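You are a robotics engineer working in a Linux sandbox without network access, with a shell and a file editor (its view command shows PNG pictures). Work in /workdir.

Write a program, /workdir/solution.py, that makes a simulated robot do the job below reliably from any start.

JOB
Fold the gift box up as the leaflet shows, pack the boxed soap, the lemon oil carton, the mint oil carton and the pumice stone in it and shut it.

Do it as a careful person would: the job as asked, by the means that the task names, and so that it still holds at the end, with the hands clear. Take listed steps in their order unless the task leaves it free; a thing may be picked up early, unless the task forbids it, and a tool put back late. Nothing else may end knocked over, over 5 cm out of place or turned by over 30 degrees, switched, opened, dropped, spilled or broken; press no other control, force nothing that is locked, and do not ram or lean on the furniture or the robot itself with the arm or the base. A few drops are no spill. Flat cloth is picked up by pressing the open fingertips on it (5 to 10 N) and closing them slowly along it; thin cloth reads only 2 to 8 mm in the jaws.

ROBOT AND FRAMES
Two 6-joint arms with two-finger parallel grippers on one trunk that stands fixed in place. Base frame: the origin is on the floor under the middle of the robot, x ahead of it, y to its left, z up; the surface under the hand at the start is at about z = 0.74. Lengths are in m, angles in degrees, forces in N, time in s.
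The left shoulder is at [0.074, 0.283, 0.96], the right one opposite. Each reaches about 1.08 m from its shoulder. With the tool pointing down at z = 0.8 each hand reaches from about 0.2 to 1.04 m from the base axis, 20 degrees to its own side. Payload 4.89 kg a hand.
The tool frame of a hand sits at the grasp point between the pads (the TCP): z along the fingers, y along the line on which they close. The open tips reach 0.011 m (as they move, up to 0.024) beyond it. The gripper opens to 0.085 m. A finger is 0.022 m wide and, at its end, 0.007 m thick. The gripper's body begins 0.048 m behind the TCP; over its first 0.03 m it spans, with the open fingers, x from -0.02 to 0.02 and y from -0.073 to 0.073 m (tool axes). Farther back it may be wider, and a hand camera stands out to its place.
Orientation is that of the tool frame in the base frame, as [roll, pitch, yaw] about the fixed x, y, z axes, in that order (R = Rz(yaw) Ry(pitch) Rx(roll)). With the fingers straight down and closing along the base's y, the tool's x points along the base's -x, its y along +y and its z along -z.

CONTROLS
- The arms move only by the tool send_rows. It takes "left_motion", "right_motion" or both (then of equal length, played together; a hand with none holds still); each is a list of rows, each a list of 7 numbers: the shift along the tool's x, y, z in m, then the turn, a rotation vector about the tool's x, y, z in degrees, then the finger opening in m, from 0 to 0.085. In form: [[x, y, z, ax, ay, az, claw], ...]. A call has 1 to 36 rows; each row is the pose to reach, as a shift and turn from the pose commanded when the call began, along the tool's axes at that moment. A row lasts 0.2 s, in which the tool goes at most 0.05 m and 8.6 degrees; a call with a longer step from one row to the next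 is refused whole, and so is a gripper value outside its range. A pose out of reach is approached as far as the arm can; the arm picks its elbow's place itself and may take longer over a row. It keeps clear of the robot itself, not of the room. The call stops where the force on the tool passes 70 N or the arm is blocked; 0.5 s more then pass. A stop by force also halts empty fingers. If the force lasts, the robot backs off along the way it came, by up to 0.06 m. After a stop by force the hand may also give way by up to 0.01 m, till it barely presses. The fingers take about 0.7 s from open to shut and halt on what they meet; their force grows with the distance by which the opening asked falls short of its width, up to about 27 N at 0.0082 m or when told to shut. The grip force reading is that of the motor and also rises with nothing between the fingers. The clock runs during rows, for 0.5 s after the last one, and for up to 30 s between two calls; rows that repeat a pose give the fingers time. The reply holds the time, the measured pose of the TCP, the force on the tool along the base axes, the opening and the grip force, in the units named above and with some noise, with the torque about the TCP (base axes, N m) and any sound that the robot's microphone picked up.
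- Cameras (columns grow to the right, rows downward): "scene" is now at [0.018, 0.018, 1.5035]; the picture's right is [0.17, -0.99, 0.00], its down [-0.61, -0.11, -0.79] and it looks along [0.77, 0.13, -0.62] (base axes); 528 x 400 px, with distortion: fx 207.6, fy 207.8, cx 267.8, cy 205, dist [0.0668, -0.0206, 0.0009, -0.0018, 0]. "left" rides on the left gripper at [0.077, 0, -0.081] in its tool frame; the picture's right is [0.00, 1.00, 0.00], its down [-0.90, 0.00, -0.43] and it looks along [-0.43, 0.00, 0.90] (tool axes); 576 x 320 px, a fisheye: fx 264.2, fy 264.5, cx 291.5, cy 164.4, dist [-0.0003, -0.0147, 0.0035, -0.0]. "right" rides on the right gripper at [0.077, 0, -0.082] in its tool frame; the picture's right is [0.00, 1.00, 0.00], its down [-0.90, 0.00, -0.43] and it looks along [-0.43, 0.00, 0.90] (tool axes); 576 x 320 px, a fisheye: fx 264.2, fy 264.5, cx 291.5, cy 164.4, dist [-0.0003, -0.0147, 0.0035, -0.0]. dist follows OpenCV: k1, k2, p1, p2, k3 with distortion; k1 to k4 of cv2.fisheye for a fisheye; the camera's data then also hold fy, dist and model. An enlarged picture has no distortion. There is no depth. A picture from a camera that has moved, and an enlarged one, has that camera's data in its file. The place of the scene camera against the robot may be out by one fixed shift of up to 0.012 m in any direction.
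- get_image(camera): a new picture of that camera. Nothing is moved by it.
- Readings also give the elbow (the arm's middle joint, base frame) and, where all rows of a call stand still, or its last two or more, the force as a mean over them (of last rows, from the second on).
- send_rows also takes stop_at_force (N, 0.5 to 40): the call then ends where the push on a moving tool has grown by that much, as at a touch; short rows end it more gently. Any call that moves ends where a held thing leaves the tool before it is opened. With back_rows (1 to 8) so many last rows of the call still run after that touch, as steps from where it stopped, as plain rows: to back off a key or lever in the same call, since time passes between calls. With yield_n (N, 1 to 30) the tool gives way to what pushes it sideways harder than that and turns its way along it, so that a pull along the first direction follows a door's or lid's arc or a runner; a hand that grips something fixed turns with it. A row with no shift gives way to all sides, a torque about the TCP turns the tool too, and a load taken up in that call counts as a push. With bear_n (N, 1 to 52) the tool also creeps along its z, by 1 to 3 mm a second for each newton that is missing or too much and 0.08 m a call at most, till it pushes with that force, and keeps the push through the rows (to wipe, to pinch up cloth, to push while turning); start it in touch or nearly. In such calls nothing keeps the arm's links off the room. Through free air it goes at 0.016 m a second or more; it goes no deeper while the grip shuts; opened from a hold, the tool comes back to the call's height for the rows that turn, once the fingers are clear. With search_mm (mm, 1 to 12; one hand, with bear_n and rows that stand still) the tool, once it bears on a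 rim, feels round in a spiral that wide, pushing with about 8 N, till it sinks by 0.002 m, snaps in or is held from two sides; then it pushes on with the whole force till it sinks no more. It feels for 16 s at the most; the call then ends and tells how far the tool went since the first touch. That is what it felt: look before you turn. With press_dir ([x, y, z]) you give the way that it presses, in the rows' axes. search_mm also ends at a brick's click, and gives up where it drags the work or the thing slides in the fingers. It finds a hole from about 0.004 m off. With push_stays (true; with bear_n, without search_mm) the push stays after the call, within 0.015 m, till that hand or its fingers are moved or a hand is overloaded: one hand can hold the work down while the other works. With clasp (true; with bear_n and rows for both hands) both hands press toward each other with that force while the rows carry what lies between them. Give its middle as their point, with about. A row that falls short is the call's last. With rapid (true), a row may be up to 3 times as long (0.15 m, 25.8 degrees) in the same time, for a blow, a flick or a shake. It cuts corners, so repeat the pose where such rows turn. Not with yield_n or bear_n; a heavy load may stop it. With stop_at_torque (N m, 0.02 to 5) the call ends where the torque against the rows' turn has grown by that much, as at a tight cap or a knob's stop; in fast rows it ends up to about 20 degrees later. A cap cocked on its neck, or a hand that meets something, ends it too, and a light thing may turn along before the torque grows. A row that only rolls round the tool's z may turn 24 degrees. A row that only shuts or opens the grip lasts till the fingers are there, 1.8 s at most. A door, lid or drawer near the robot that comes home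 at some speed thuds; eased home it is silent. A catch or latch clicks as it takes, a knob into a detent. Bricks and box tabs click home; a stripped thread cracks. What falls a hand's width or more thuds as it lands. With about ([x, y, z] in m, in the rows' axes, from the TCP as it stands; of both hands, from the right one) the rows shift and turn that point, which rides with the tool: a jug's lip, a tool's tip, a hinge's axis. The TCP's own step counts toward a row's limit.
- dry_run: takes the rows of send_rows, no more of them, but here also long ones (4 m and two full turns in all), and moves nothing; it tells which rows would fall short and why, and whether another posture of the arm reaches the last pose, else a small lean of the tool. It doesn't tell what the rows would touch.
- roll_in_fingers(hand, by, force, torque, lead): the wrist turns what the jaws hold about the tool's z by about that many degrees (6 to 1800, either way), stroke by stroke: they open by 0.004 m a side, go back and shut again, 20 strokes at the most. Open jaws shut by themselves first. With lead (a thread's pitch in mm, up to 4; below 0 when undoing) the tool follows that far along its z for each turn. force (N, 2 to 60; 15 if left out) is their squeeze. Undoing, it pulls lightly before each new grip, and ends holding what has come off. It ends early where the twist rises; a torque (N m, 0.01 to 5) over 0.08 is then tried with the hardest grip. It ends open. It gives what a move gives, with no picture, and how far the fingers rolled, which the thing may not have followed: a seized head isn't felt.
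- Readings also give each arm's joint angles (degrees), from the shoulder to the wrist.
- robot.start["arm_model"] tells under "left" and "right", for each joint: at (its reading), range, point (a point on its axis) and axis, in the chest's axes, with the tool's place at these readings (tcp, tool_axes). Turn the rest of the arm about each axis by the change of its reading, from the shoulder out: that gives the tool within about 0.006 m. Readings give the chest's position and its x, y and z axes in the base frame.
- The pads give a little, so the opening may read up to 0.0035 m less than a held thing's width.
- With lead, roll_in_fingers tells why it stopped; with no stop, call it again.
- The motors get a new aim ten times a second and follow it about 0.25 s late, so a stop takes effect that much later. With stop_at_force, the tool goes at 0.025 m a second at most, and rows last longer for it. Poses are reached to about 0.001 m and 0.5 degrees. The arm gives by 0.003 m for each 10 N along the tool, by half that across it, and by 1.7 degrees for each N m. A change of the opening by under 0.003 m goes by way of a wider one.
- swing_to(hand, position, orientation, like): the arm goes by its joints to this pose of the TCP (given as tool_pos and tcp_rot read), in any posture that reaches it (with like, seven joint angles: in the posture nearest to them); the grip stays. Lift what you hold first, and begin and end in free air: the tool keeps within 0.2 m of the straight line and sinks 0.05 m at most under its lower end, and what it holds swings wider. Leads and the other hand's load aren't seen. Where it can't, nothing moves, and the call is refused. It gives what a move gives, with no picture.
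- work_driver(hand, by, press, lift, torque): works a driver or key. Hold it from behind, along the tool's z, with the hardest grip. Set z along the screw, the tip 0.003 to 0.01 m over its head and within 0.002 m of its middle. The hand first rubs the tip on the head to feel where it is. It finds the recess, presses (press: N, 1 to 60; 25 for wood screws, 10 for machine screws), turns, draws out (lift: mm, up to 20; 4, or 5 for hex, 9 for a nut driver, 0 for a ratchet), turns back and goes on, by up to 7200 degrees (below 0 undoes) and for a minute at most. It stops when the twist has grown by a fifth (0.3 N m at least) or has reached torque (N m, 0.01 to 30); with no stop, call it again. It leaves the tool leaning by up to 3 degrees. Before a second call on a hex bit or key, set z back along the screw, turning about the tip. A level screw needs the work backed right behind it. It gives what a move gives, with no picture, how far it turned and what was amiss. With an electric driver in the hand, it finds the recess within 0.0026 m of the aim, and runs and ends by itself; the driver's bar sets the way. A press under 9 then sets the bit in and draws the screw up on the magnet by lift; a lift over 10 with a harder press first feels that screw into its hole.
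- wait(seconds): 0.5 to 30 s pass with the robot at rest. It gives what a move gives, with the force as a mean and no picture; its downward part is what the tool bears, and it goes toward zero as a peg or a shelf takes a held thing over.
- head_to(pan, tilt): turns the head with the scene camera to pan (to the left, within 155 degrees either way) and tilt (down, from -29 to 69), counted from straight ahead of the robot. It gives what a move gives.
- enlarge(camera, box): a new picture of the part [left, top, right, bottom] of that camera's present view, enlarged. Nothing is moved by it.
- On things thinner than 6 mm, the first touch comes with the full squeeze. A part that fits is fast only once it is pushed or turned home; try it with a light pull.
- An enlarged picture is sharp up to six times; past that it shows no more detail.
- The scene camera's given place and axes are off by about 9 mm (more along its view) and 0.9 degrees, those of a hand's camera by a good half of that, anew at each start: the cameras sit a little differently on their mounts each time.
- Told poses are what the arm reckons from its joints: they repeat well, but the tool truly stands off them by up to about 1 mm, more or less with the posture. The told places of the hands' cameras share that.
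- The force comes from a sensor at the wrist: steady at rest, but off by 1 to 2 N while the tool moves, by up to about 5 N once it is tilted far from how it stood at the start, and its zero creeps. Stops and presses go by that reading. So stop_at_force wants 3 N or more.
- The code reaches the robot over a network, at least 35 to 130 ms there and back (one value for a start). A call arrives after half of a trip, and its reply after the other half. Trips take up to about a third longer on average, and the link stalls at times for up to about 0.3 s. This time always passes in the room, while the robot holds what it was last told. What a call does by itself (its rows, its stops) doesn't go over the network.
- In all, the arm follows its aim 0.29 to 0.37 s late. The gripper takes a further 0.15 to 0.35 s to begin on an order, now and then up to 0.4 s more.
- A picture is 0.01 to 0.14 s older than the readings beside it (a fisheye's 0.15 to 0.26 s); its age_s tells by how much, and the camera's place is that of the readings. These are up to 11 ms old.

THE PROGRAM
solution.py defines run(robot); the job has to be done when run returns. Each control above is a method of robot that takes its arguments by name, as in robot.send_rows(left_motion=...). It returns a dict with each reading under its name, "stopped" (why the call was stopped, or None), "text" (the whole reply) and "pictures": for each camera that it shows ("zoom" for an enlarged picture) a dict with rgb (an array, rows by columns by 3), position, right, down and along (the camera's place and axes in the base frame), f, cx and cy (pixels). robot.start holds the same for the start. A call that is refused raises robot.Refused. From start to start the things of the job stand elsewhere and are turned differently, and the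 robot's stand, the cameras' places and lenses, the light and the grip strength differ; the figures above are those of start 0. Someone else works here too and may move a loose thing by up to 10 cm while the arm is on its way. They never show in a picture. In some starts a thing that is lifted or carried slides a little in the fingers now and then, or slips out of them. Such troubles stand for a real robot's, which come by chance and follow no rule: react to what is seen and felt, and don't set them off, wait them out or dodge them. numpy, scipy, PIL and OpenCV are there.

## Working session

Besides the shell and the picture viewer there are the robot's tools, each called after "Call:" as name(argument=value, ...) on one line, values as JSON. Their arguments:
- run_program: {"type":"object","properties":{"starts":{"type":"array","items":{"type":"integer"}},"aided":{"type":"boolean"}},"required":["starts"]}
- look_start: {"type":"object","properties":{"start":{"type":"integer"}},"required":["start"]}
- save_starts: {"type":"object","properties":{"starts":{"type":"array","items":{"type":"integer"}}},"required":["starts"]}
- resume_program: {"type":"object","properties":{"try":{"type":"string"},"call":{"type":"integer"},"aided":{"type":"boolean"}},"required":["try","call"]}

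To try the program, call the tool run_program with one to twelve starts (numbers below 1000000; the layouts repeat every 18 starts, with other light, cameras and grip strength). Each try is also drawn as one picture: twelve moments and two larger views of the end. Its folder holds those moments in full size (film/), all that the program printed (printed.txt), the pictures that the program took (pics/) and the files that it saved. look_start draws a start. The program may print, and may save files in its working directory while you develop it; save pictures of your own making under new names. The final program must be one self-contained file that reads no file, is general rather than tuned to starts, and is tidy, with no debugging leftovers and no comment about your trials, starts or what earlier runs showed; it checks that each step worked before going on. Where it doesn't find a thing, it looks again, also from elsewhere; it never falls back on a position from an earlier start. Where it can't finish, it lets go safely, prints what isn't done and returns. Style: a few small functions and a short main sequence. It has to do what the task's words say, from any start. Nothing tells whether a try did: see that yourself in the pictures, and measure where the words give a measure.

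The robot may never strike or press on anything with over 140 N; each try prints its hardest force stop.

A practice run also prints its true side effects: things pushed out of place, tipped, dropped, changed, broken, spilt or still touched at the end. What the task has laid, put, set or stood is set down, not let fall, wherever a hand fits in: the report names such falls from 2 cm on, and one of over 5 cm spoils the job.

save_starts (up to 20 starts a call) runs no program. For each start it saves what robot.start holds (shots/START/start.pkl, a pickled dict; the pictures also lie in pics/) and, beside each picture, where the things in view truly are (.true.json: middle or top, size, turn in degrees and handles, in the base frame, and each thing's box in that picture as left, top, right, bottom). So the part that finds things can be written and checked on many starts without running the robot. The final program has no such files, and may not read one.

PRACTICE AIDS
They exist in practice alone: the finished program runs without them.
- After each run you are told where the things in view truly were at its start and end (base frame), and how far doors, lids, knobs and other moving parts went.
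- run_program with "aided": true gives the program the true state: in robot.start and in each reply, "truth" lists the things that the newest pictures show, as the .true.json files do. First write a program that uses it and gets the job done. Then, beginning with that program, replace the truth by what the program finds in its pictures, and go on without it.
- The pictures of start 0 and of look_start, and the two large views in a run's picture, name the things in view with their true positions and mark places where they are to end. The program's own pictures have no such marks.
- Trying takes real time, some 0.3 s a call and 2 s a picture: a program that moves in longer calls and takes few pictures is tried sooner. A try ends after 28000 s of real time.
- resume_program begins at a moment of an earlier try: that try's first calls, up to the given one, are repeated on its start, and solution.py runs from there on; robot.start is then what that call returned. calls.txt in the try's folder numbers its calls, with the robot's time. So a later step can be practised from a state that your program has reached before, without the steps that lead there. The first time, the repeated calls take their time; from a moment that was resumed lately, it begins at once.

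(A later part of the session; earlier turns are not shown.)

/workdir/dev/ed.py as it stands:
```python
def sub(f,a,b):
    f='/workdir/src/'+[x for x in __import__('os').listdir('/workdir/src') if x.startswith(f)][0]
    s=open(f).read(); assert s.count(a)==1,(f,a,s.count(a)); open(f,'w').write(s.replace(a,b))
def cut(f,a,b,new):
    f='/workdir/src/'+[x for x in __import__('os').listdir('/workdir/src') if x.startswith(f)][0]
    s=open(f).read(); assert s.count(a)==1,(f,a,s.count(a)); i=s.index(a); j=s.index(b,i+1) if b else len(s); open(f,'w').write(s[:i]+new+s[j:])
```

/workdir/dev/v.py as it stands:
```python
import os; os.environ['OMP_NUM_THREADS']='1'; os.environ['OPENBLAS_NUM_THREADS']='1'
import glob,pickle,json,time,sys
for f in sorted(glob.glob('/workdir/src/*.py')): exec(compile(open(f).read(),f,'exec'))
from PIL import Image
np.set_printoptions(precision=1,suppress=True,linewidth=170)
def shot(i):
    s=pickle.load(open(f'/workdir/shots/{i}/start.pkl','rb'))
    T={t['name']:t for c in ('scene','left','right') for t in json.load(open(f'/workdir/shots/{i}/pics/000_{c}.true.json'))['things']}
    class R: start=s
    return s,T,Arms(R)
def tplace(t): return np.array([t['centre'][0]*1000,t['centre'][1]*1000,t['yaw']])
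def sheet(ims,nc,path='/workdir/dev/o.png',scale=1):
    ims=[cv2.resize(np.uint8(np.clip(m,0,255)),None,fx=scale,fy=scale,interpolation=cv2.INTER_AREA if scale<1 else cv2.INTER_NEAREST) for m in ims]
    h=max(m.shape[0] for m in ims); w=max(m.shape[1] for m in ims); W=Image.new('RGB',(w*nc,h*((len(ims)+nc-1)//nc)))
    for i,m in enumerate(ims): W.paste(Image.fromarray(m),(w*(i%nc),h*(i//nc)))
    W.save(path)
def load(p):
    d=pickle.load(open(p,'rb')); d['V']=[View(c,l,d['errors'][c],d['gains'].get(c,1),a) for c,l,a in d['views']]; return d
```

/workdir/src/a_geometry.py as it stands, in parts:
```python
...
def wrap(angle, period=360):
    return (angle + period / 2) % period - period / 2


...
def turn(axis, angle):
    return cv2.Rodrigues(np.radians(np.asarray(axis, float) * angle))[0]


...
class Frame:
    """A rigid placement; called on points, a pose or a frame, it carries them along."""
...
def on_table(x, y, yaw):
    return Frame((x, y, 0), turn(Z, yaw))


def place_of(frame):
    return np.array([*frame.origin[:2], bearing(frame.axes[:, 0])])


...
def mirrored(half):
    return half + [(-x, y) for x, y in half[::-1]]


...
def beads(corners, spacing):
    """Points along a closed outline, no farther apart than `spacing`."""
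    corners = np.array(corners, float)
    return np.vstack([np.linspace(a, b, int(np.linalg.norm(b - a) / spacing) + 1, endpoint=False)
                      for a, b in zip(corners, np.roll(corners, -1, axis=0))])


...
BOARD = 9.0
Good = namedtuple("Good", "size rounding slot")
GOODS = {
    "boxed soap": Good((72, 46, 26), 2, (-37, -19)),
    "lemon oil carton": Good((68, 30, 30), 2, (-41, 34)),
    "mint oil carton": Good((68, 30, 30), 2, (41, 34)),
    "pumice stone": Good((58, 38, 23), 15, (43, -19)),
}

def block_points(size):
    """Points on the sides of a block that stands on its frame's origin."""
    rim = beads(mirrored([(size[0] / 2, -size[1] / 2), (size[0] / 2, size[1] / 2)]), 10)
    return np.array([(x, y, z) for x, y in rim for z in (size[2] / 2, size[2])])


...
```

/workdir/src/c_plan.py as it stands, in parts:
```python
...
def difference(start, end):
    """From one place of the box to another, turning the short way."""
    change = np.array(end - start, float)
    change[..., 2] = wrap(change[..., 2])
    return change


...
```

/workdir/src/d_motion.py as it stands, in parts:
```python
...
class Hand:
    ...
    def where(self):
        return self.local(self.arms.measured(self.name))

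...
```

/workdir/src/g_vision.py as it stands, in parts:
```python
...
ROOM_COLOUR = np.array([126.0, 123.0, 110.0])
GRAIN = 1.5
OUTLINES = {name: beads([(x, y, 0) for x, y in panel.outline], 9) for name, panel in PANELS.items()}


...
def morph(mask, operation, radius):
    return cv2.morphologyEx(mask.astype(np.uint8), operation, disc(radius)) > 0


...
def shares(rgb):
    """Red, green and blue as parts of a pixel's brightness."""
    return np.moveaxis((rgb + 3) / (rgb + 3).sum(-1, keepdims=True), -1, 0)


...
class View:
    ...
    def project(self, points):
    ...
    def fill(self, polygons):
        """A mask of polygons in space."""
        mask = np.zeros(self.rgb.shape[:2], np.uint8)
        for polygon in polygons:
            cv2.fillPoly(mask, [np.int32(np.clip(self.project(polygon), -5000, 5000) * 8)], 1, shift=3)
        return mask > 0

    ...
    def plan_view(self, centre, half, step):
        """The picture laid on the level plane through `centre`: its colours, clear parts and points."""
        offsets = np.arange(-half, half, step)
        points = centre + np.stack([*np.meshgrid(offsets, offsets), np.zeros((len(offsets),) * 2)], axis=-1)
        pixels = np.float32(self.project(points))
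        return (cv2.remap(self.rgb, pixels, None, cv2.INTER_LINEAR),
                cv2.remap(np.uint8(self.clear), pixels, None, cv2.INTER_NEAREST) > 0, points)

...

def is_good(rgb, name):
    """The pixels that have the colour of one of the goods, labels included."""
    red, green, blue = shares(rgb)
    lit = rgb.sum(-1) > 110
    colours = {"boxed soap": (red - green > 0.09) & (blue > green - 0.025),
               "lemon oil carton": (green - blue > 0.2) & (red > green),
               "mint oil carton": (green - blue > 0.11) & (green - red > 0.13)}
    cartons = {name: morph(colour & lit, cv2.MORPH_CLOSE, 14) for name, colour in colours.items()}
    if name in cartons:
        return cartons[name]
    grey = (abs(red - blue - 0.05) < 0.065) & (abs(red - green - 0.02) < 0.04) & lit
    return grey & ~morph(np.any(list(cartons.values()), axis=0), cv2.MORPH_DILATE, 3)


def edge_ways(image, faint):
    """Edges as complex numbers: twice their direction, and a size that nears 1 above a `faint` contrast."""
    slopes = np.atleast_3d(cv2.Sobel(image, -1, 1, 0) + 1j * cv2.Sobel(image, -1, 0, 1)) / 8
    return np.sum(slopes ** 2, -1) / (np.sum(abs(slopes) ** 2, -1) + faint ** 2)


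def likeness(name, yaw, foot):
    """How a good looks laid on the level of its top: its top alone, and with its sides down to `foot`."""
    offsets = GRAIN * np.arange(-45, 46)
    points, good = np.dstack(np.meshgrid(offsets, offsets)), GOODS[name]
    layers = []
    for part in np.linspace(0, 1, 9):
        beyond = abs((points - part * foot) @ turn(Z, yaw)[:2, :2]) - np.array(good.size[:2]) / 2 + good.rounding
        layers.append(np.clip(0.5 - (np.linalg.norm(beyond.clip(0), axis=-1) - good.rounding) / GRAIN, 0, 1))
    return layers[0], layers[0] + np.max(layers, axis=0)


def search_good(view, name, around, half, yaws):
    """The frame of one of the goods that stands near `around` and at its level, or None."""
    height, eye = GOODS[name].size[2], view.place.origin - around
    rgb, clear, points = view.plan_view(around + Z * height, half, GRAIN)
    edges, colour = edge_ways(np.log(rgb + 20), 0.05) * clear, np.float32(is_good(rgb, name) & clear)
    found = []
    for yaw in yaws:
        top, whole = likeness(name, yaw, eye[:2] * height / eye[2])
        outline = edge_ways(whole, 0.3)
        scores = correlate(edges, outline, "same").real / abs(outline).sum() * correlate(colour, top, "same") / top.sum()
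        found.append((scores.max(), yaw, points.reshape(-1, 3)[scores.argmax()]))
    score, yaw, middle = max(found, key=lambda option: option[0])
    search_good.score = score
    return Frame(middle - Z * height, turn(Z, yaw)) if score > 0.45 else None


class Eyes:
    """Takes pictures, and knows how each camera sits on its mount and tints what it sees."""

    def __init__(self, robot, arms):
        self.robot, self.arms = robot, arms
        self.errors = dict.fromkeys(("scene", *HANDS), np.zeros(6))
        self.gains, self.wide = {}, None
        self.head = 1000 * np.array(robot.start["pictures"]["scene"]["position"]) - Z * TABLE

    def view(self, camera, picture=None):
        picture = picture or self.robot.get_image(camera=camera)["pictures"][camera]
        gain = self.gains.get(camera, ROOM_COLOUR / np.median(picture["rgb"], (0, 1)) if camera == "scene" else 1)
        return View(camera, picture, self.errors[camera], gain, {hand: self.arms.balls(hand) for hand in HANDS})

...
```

```bash
cd /workdir; for r in 047_start1 050_start20; do echo "--- $r"; grep -n -B12 -A12 '!!.*pack' runs/$r/log.txt | cut -c1-200 | head -34; cat runs/$r/printed.txt | tail -5; done
```

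```text
--- 047_start1
278-     #306 747s n5 r -38.7 -19.1 10.9 w53.2 F 0.7 0.0 0.3   
279-     #307 749s n7 r -38.5 -19.0 93.6 w53.2 F 0.6 0.1 -0.3   
280-     #308 754s n21 r -73.8 -308.9 261.3 w84.0 F -0.1 -0.8 -0.4   
281-  look #311 at 674.5 111.9 1.0 err -1.5 -1.1 -0.0 fit 0.97 fro=87/89 rim=86/85 inn=93/94 bac=36/36 fla=49/49 ls=89/89 lfe=78/90 lbe=87/85 lw=84/88 rs=90/89 rfe=81/nan rbe=87/86 rw=88/88
282-== #311 real 1278 cpu 63 pack the lemon oil carton 30 right 0 
283-     #312 762s n32 r 75.0 -303.4 104.9 w56.0 F -0.1 -1.0 -0.1   
284-  good lemon oil carton right True 0.79 err 3.9 0.7 0.0 z 9.0
285-     #314 764s n4 r 81.7 -300.8 50.0 w56.0 F -0.5 -0.4 0.5   
286-     #315 766s n5 r 82.0 -301.0 26.0 w56.0 F -0.3 -0.5 0.1   
287-     #316 768s n5 r 82.1 -301.5 26.1 w30.0 F -0.5 -0.9 0.6   
288-     #317 770s n5 r 81.7 -301.4 91.5 w30.0 F -0.4 -0.8 -0.8   
289-     #318 774s n36 r 44.7 -202.2 89.8 w17.9 F -0.4 0.3 -0.4 stopped in row 15 (right hand): the held thing left the tool; the commanded pose is now the measured one  
290:!! pack the lemon oil carton: stopped in row 15 (right hand): the held thing left the tool; the commanded pose is now the measured one
291-     #319 775s n3 l -162.7 275.7 270.1 w85.2 F -1.1 1.8 0.1   
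292-     #320 780s n21 r -73.8 -307.4 257.4 w85.2 F 0.3 -0.0 0.3   
293-  look #323 at 674.6 112.2 1.0 err -1.4 -0.8 -0.0 fit 0.97 fro=87/89 rim=86/85 inn=93/94 bac=36/36 fla=49/49 ls=89/89 lfe=78/90 lbe=87/85 lw=84/88 rs=90/89 rfe=81/nan rbe=87/86 rw=88/88
294-== #323 real 1309 cpu 65 pack the lemon oil carton 30 right 0 
295-     #324 784s n9 r 81.2 -303.8 104.9 w56.4 F -0.0 -0.3 -0.1   
296-  good lemon oil carton right False 0.41 err 21.9 -59.3 -52.0 z 9.0
297-     #326 787s n9 r -74.3 -309.1 261.3 w85.2 F 0.4 -0.4 -0.7   
298-  good lemon oil carton scene True 0.81 err -3.1 -0.3 0.0 z 9.0
299-     #328 795s n25 r 57.4 -242.0 104.6 w56.4 F -0.7 -0.4 0.0   
300-  good lemon oil carton right True 0.78 err 1.9 3.2 0.0 z 9.0
301-     #330 797s n4 r 62.3 -239.0 50.3 w56.4 F -0.3 -1.1 0.4   
302-     #331 799s n5 r 62.6 -239.1 26.0 w56.4 F -1.0 -0.7 0.2   
--
361-     #393 933s n4 l 0.7 39.9 49.4 w62.4 F -1.3 8.1 4.3 r 0.6 -76.1 56.3 w0.0 F -0.3 -7.0 5.9   bac=90 lid=74 fla=93
362-     #394 934s n3 l 1.0 38.4 50.1 w64.0 F -4.7 10.3 10.4 r 0.9 -77.1 51.4 w0.0 F 1.4 -6.5 5.0   bac=91 lid=74 fla=93
363-     #395 936s n1 l 1.3 38.1 51.5 w64.0 F -4.8 10.1 15.2   bac=91 lid=74 fla=94
364-     #396 938s n2 r -0.3 -106.5 69.9 w0.0 F 0.5 -0.2 -0.3   bac=91 lid=74 fla=94
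365-     #397 939s n2 l 1.6 35.4 51.3 w64.7 F -2.4 3.0 21.6   bac=86 lid=80 fla=87
366-     #398 941s n4 r 0.5 -77.3 53.3 w0.0 F -0.4 -7.1 6.6   bac=85 lid=80 fla=87
367-     #399 945s n20 r 1.1 -76.8 44.9 w0.0 F 0.3 -8.2 7.9   bac=88 lid=81 fla=96
368-     #400 947s n4 r -1.3 -73.7 101.7 w0.0 F 0.5 -0.4 -1.2   bac=91 lid=84 fla=95
pack the lemon oil carton: stopped in row 15 (right hand): the held thing left the tool; the commanded pose is
The box is folded, packed and shut.
last: shut the box real 1611
--- 050_start20
259-     #291 796s n5 r -40.6 33.9 16.3 w37.2 F -0.2 -0.7 -0.2   
260-     #292 798s n7 r -41.0 33.8 97.3 w37.2 F -0.2 -0.3 -0.4   
261-     #293 804s n24 r 50.4 -312.5 259.0 w85.3 F -1.1 -0.3 -1.4   
262-  look #296 at 659.6 191.1 0.2 err 0.6 -1.9 0.2 fit 0.97 fro=87/89 rim=86/87 inn=93/92 bac=37/37 fla=50/49 ls=91/89 lfe=84/90 lbe=87/85 lw=87/86 rs=89/nan rfe=84/90 rbe=90/85 rw=88/89
263-== #296 real 1423 cpu 84 pack the mint oil carton 15 right 4 
264-     #297 811s n20 r 235.5 -343.3 103.9 w54.5 F -0.4 -0.3 -0.6   
265-  good mint oil carton right True 0.70 err 1.1 0.2 -1.0 z 9.0
266-     #299 813s n4 r 238.6 -341.3 50.3 w54.5 F -0.7 -0.5 -0.2   
267-     #300 814s n5 r 239.3 -341.2 26.4 w54.5 F -0.3 -0.5 -0.4   
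268-     #301 817s n5 r 239.3 -341.2 26.4 w30.4 F -0.4 -0.5 -0.1   
269-     #302 818s n4 r 240.2 -341.0 81.5 w30.4 F 0.1 -0.5 -0.9   
270-     #303 822s n14 r 51.1 16.2 81.2 w17.6 F -0.3 -0.4 -0.1 stopped in row 14 (right hand): the held thing left the tool; the commanded pose is now the measured one  
271:!! pack the mint oil carton: stopped in row 14 (right hand): the held thing left the tool; the commanded pose is now the measured one
272-     #305 826s n3 l -197.1 251.6 270.4 w85.3 F 0.7 0.7 1.0   
273-     #306 831s n24 r 48.9 -312.9 258.2 w85.3 F -1.2 -0.1 -1.0   
274-  look #309 at 659.3 191.5 0.4 err 0.3 -1.5 0.4 fit 0.94 fro=87/89 rim=86/87 inn=93/92 bac=37/37 fla=50/49 ls=91/nan lfe=84/nan lbe=87/85 lw=87/86 rs=89/89 rfe=84/90 rbe=90/85 rw=88/89
275-== #309 real 1456 cpu 85 pack the mint oil carton 15 right 4 
276-     #310 837s n20 r 236.6 -343.3 105.1 w54.5 F -0.1 -0.7 -0.6   
277-  good mint oil carton right False 0.00 err 139.1 -253.8 -11.0 z 9.0
278-     #312 842s n20 r 48.5 -313.9 261.7 w85.3 F -0.9 -0.4 -1.4   
279-  good mint oil carton scene False -0.00 err 139.1 -253.8 -11.0 z 9.0
280-  good mint oil carton scene True 0.68 err 0.1 -2.8 1.0 z 0.0
281-     #315 849s n11 r 101.1 -89.6 87.2 w85.3 F -2.1 0.3 -1.4   
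282-  good mint oil carton right True 0.76 err 0.6 0.7 1.0 z 0.0
283-     #317 851s n4 r 101.5 -86.2 40.8 w85.3 F -2.0 -0.3 -1.4   
shut the box: there is no place within reach for it
shut the box: there is no place within reach for it
shut the box: there is no place within reach for it
Stopped: could not shut the box.  Not done: shut the box
last: pack the pumice stone real 1635
```

```bash
cd /workdir && grep -c "glance True" runs/047*/log.txt runs/050*/log.txt | awk -F: '{s+=$2} END{print s}'; grep "glance False" runs/047*/log.txt runs/050*/log.txt; grep -h " good " runs/047*/log.txt runs/050*/log.txt | awk '{k=$2" "$(NF-8)" "$(NF-7); n[k]++; s=$(NF-6); if(!(k in mn)||s<mn[k])mn[k]=s; if(s>mx[k])mx[k]=s} END{for(k in n)print k,n[k],mn[k],mx[k]}' | sort; grep " good " runs/047*/log.txt runs/050*/log.txt | awk '{x=$(NF-4);y=$(NF-3); if(x*x+y*y>36)print}' | cut -c1-140; grep -h "look #" runs/047*/log.txt runs/050*/log.txt | awk '{if($8*$8+$9*$9>16)print}' | cut -c1-120 | head -20
```

```text
316
runs/047_start2/log.txt:  glance False err -0.9 -13.1 -0.2
runs/050_start25/log.txt:  glance False err -589.0 -783.2 -161.9
boxed right True 7 0.55 0.73
boxed scene True 22 0.70 0.78
lemon left True 1 0.63 0.63
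lemon right False 13 0.17 0.41
lemon right True 6 0.67 0.81
lemon scene True 35 0.49 0.90
mint right False 1 0.00 
mint right True 7 0.65 0.78
mint scene False 1 -0.00 
mint scene True 23 0.68 0.86
pumice right False 14 0.39 0.45
pumice right True 7 0.45 0.68
pumice scene True 36 0.63 0.75
runs/047_start0/log.txt:  good lemon oil carton scene True 0.49 err -31.4 0.0 0.0 z 9.0
runs/047_start1/log.txt:  good lemon oil carton right False 0.41 err 21.9 -59.3 -52.0 z 9.0
runs/047_start1/log.txt:  good pumice stone right True 0.53 err -2.6 -5.8 10.0 z 9.0
runs/047_start2/log.txt:  good pumice stone scene True 0.72 err -6.3 1.4 0.0 z 9.0
runs/047_start5/log.txt:  good pumice stone scene True 0.71 err -5.5 3.4 2.0 z 9.0
runs/050_start20/log.txt:  good mint oil carton right False 0.00 err 139.1 -253.8 -11.0 z 9.0
runs/050_start20/log.txt:  good mint oil carton scene False -0.00 err 139.1 -253.8 -11.0 z 9.0
```

```bash
cd /workdir && cat > dev/goods_eval.py <<'E'
exec(open('/workdir/dev/v.py').read())
import sys
from multiprocessing import Pool
if len(sys.argv)>1: exec(open(sys.argv[1]).read())
fs=sorted(glob.glob('/workdir/runs/0[4-9][0-9]_start*/*_good.pkl'))
fs=[f for f in fs if int(f.split('/')[3][:3])>=47]
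def one(f):
    d=load(f); v=d['V'][0]; out=[]
    names=[d['name']] if v.camera!='scene' else [n for n in GOODS if n in d['truth']]
    for n in names:
        if n not in d['truth']: continue
        t=tplace(d['truth'][n]); z=d['truth'][n]['centre'][2]*1000-740-GOODS[n].size[2]/2
        c=np.array([*t[:2],round(z)]); px=v.project(c+Z*20)
        if z>12 or not(30<px[0]<v.rgb.shape[1]-30 and 30<px[1]<v.rgb.shape[0]-30) or not v.clear[int(px[1]),int(px[0])]: continue
        search_good(v,n,c+[7,-5,0],150,range(0,180,10)); fr=search_good.last; s0=search_good.score
        search_good(v,n,fr.origin,70,place_of(fr)[2]+np.arange(-12,13,2)); fr=search_good.last
        e=difference(t,place_of(fr)); e[2]=wrap(e[2],180)
        # best false match: the same search with the true place blanked
        keep=v.clear.copy(); v.clear=v.clear&~v.fill([on_table(*t)(beads([(x,y,z+GOODS[n].size[2]) for x,y in mirrored([(GOODS[n].size[0]/2+8,-GOODS[n].size[1]/2-8),(GOODS[n].size[0]/2+8,GOODS[n].size[1]/2+8)])],10))])
        search_good(v,n,c,250,range(0,180,15)); v.clear=keep
        out.append((n,'scene' if v.camera=='scene' else 'hand',s0,np.hypot(*e[:2]),abs(e[2]),search_good.score,f[14:]))
    return out
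with Pool(8) as p: R=[x for o in p.map(one,fs) for x in o]
for n in GOODS:
  for c in ('scene','hand'):
    r=[x for x in R if x[:2]==(n,c)]
    if r:
        a=np.array([x[2:6] for x in r]); print(f'{n:17s}{c:6s}{len(r):3d} score min {a[:,0].min():.2f} med {np.median(a[:,0]):.2f} | err med {np.median(a[:,1]):.1f} max {a[:,1].max():.1f} yaw max {a[:,2].max():.0f} | false max {a[:,3].max():.2f}', r[a[:,0].argmin()][6], r[a[:,1].argmax()][6])
E
python3 - <<'E'
exec(open('/workdir/dev/ed.py').read())
sub('g',"    search_good.score = score\n","    search_good.score, search_good.last = score, Frame(middle - Z * height, turn(Z, yaw))\n")
E
nproc; time python3 dev/goods_eval.py
```

```text
2
boxed soap       scene  23 score min 0.62 med 0.72 | err med 2.1 max 4.7 yaw max 1 | false max 0.13 047_start1/011_good.pkl 047_start4/011_good.pkl
boxed soap       hand    7 score min 0.53 med 0.58 | err med 1.5 max 3.4 yaw max 2 | false max 0.01 047_start1/297_good.pkl 047_start10/247_good.pkl
lemon oil carton scene  35 score min 0.72 med 0.78 | err med 2.1 max 31.5 yaw max 2 | false max 0.31 050_start23/255_good.pkl 047_start0/011_good.pkl
lemon oil carton hand   20 score min 0.16 med 0.19 | err med 6.7 max 10.1 yaw max 2 | false max 0.07 050_start23/253_good.pkl 050_start23/265_good.pkl
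mint oil carton  scene  36 score min 0.42 med 0.80 | err med 2.1 max 33.1 yaw max 1 | false max 0.29 047_start1/327_good.pkl 047_start1/327_good.pkl
mint oil carton  hand    7 score min 0.55 med 0.66 | err med 1.5 max 3.4 yaw max 1 | false max 0.07 047_start10/279_good.pkl 047_start1/345_good.pkl
pumice stone     scene  51 score min 0.63 med 0.68 | err med 3.0 max 5.4 yaw max 4 | false max 0.47 050_start27/011_good.pkl 047_start5/011_good.pkl
pumice stone     hand   21 score min 0.40 med 0.43 | err med 5.4 max 9.1 yaw max 12 | false max 0.32 050_start21/388_good.pkl 050_start31/314_good.pkl
real	1m25.059s
user	2m27.713s
sys	0m13.506s
```

```bash
cd /workdir && cat > /tmp/g.py <<'E'
exec(open('/workdir/dev/v.py').read())
ims=[]
for f,n in [('047_start0/011','lemon oil carton'),('047_start1/327','mint oil carton'),('050_start23/253','lemon oil carton'),('050_start21/388','pumice stone'),('050_start31/314','pumice stone'),('050_start27/011','pumice stone')]:
    d=load(f'/workdir/runs/{f}_good.pkl'); v=d['V'][0]; t=tplace(d['truth'][n]); h=GOODS[n].size[2]
    rgb,clear,pts=v.plan_view(np.array([*t[:2],9+h]),100,1.0)
    m=rgb.copy(); m[~clear]*=0.5
    L,W=GOODS[n].size[:2]; c=(on_table(0,0,t[2])([(x,y,0) for x,y in mirrored([(L/2,-W/2),(L/2,W/2)])])[:,:2]+100)
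    r2,c2,_=v.plan_view(np.array([*t[:2],9+h]),100,GRAIN)
    k=cv2.resize(np.float32(is_good(r2,n))*120,(200,200)); e=cv2.resize(np.float32(abs(edge_ways(np.log(r2+20),0.05)))*255,(200,200))
    o=np.dstack([e,k,k]).copy(); cv2.polylines(o,[np.int32(c)],True,(255,255,0))
    ims+=[m,o]
sheet(ims,4,scale=1.5)
E
python3 /tmp/g.py
```

```text
(no output)
```

View /workdir/dev/o.png

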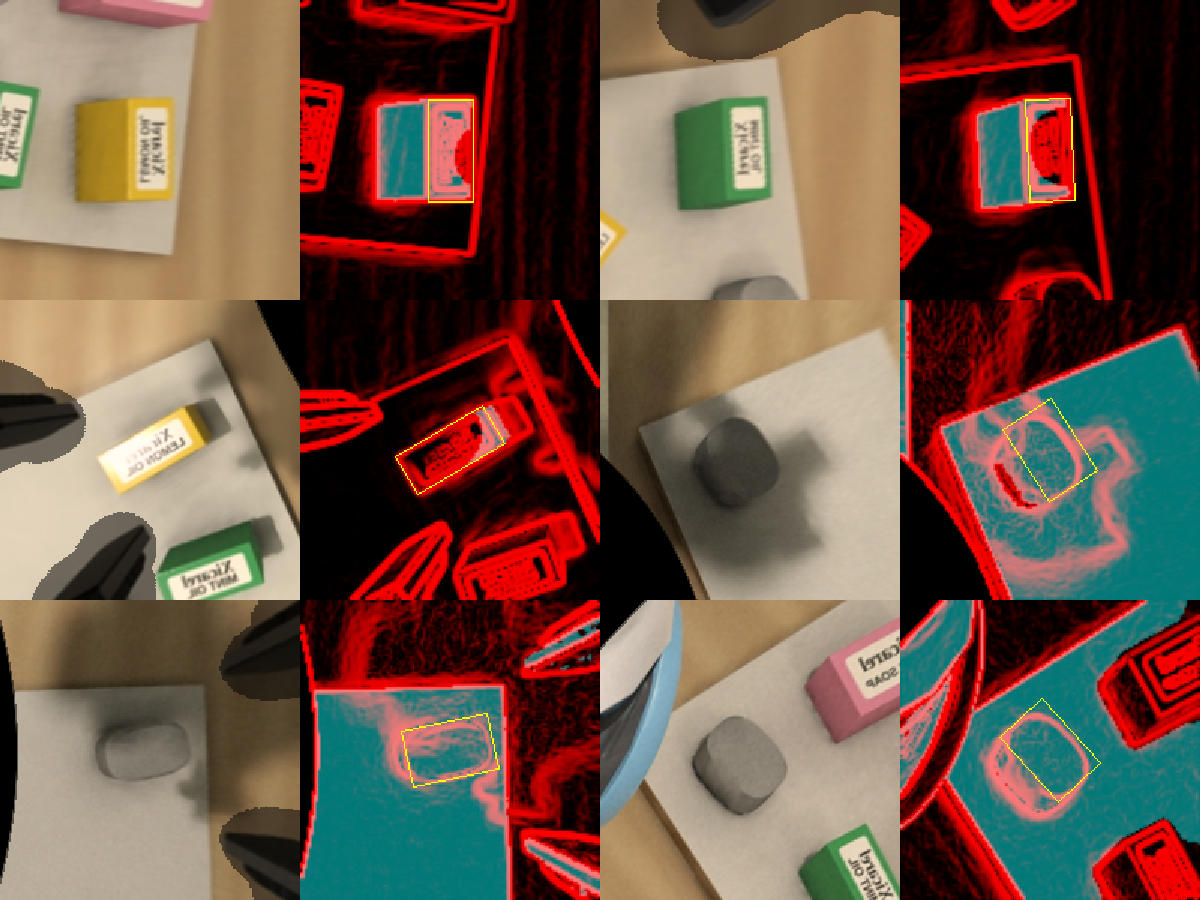

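```bash
cd /workdir && python3 - <<'E'
exec(open('/workdir/dev/ed.py').read())
cut('g','def is_good(rgb, name):','def edge_ways','''def filled(mask):
    """A mask with each of its parts made convex."""
    outlines, _ = cv2.findContours(np.uint8(morph(mask, cv2.MORPH_CLOSE, 3)), cv2.RETR_EXTERNAL, cv2.CHAIN_APPROX_SIMPLE)
    hulls = np.zeros(mask.shape, np.uint8)
    for outline in outlines:
        cv2.fillConvexPoly(hulls, cv2.convexHull(outline), 1)
    return hulls > 0


def is_good(rgb, name):
    """The pixels that have the colour of one of the goods, labels included."""
    red, green, blue = shares(rgb)
    lit = rgb.sum(-1) > 110
    yellow = np.where(rgb[..., 0] > 200, 0.135, 0.2)
    colours = {"boxed soap": (red - green > 0.09) & (blue > green - 0.025),
               "lemon oil carton": (green - blue > yellow) & (red > green),
               "mint oil carton": (green - blue > 0.11) & (green - red > 0.13)}
    cartons = {name: filled(colour & lit) for name, colour in colours.items()}
    if name in cartons:
        return cartons[name]
    grey = (abs(red - blue - 0.05) < 0.065) & (abs(red - green - 0.02) < 0.04) & lit
    return grey & ~morph(np.any(list(cartons.values()), axis=0), cv2.MORPH_DILATE, 3)


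''')
cut('g','def likeness(','class Eyes','''def likeness(name, yaw, foot):
    """How a good looks laid on the level of its top, with its sides down to `foot`.  Its top counts twice."""
    offsets = GRAIN * np.arange(-45, 46)
    points, good = np.dstack(np.meshgrid(offsets, offsets)), GOODS[name]
    layers = []
    for part in np.linspace(0, 1, 9):
        beyond = abs((points - part * foot) @ turn(Z, yaw)[:2, :2]) - np.array(good.size[:2]) / 2 + good.rounding
        outside = np.linalg.norm(beyond.clip(0), axis=-1) - good.rounding + good.bulge * (2 * part - 1) ** 2
        layers.append(np.clip(0.5 - outside / GRAIN, 0, 1))
    return layers[0] * (not good.bulge) + np.max(layers, axis=0)


def search_good(view, name, around, half, yaws):
    """The score and the frame of the best match for one of the goods near `around` and at its level."""
    height, eye = GOODS[name].size[2], view.place.origin - around
    rgb, clear, points = view.plan_view(around + Z * height, half, GRAIN)
    edges, colour = edge_ways(np.log(rgb + 20), FAINT) * clear, np.float32(is_good(rgb, name) & clear)
    found = []
    for yaw in yaws:
        look = likeness(name, yaw, eye[:2] * height / eye[2])
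        outline = edge_ways(look, 0.3)
        scores = correlate(edges, outline, "same").real * correlate(colour, look, "same")
        found.append((scores.max() / abs(outline).sum() / look.sum(), yaw, points.reshape(-1, 3)[scores.argmax()]))
    score, yaw, middle = max(found, key=lambda option: option[0])
    return score, Frame(middle - Z * height, turn(Z, yaw))


''')
sub('g','GRAIN = 1.5\n','GRAIN = 1.5\nFAINT = 0.05\n')
cut('a','Good = namedtuple','def block_points','''Good = namedtuple("Good", "size rounding bulge slot")
GOODS = {
    "boxed soap": Good((72, 46, 26), 2, 0, (-37, -19)),
    "lemon oil carton": Good((68, 30, 30), 2, 0, (-41, 34)),
    "mint oil carton": Good((68, 30, 30), 2, 0, (41, 34)),
    "pumice stone": Good((58, 38, 23), 15, 4, (43, -19)),
}


''')
s=open('/workdir/dev/goods_eval.py').read()
s=s.replace("search_good(v,n,c+[7,-5,0],150,range(0,180,10)); fr=search_good.last; s0=search_good.score","s0,fr=search_good(v,n,c+[7,-5,0],150,range(0,180,10))")
s=s.replace("search_good(v,n,fr.origin,70,place_of(fr)[2]+np.arange(-12,13,2)); fr=search_good.last","s1,fr=search_good(v,n,fr.origin,70,place_of(fr)[2]+np.arange(-12,13,2))")
s=s.replace("search_good(v,n,c,250,range(0,180,15)); v.clear","sf=search_good(v,n,c,200,range(0,180,20))[0]; v.clear").replace("search_good.score,f","sf,f").replace("Pool(8)","Pool(2)")
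s=s.replace("        if n not in d['truth']: continue","        if n not in d['truth'] or n not in globals().get('ONLY',GOODS): continue").replace("exec(open(sys.argv[1]).read())","exec(sys.argv[1])")
open('/workdir/dev/goods_eval.py','w').write(s)
E
time python3 dev/goods_eval.py; P="ONLY=['pumice stone'];"; python3 dev/goods_eval.py "$P FAINT=0.025";  python3 dev/goods_eval.py "$P FAINT=0.025; GOODS['pumice stone']=GOODS['pumice stone']._replace(bulge=2)"; python3 dev/goods_eval.py "$P FAINT=0.025; GOODS['pumice stone']=GOODS['pumice stone']._replace(bulge=6,rounding=17)"
```

```text
boxed soap       scene  23 score min 0.62 med 0.71 | err med 1.5 max 4.7 yaw max 1 | false max 0.09 050_start29/285_good.pkl 047_start4/011_good.pkl
boxed soap       hand    7 score min 0.51 med 0.56 | err med 1.5 max 3.4 yaw max 2 | false max 0.01 047_start1/297_good.pkl 047_start10/247_good.pkl
lemon oil carton scene  35 score min 0.71 med 0.77 | err med 1.5 max 3.4 yaw max 1 | false max 0.17 050_start23/297_good.pkl 047_start1/011_good.pkl
lemon oil carton hand   20 score min 0.36 med 0.58 | err med 1.5 max 4.2 yaw max 2 | false max 0.05 047_start1/325_good.pkl 047_start10/263_good.pkl
mint oil carton  scene  36 score min 0.48 med 0.78 | err med 1.5 max 4.5 yaw max 1 | false max 0.20 050_start20/314_good.pkl 047_start10/011_good.pkl
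mint oil carton  hand    7 score min 0.53 med 0.63 | err med 1.5 max 7.6 yaw max 1 | false max 0.04 047_start10/279_good.pkl 050_start29/267_good.pkl
pumice stone     scene  51 score min 0.69 med 0.71 | err med 1.5 max 4.7 yaw max 6 | false max 0.49 050_start21/386_good.pkl 047_start13/011_good.pkl
pumice stone     hand   21 score min 0.53 med 0.62 | err med 3.0 max 3.4 yaw max 8 | false max 0.37 050_start31/314_good.pkl 050_start21/388_good.pkl
pumice stone     scene  51 score min 0.75 med 0.78 | err med 1.5 max 7.5 yaw max 6 | false max 0.52 050_start21/386_good.pkl 047_start4/011_good.pkl
pumice stone     hand   21 score min 0.61 med 0.66 | err med 3.0 max 3.4 yaw max 8 | false max 0.45 050_start31/314_good.pkl 050_start21/388_good.pkl
pumice stone     scene  51 score min 0.85 med 0.87 | err med 1.5 max 4.5 yaw max 4 | false max 0.54 050_start21/357_good.pkl 047_start13/011_good.pkl
pumice stone     hand   21 score min 0.48 med 0.55 | err med 3.4 max 6.4 yaw max 8 | false max 0.41 050_start21/338_good.pkl 050_start31/314_good.pkl
pumice stone     scene  51 score min 0.66 med 0.72 | err med 4.5 max 7.5 yaw max 9 | false max 0.49 050_start21/378_good.pkl 047_start4/011_good.pkl
pumice stone     hand   21 score min 0.58 med 0.63 | err med 1.5 max 4.5 yaw max 6 | false max 0.45 050_start21/334_good.pkl 050_start20/332_good.pkl
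real	0m49.809s
user	1m35.473s
sys	0m1.318s
```

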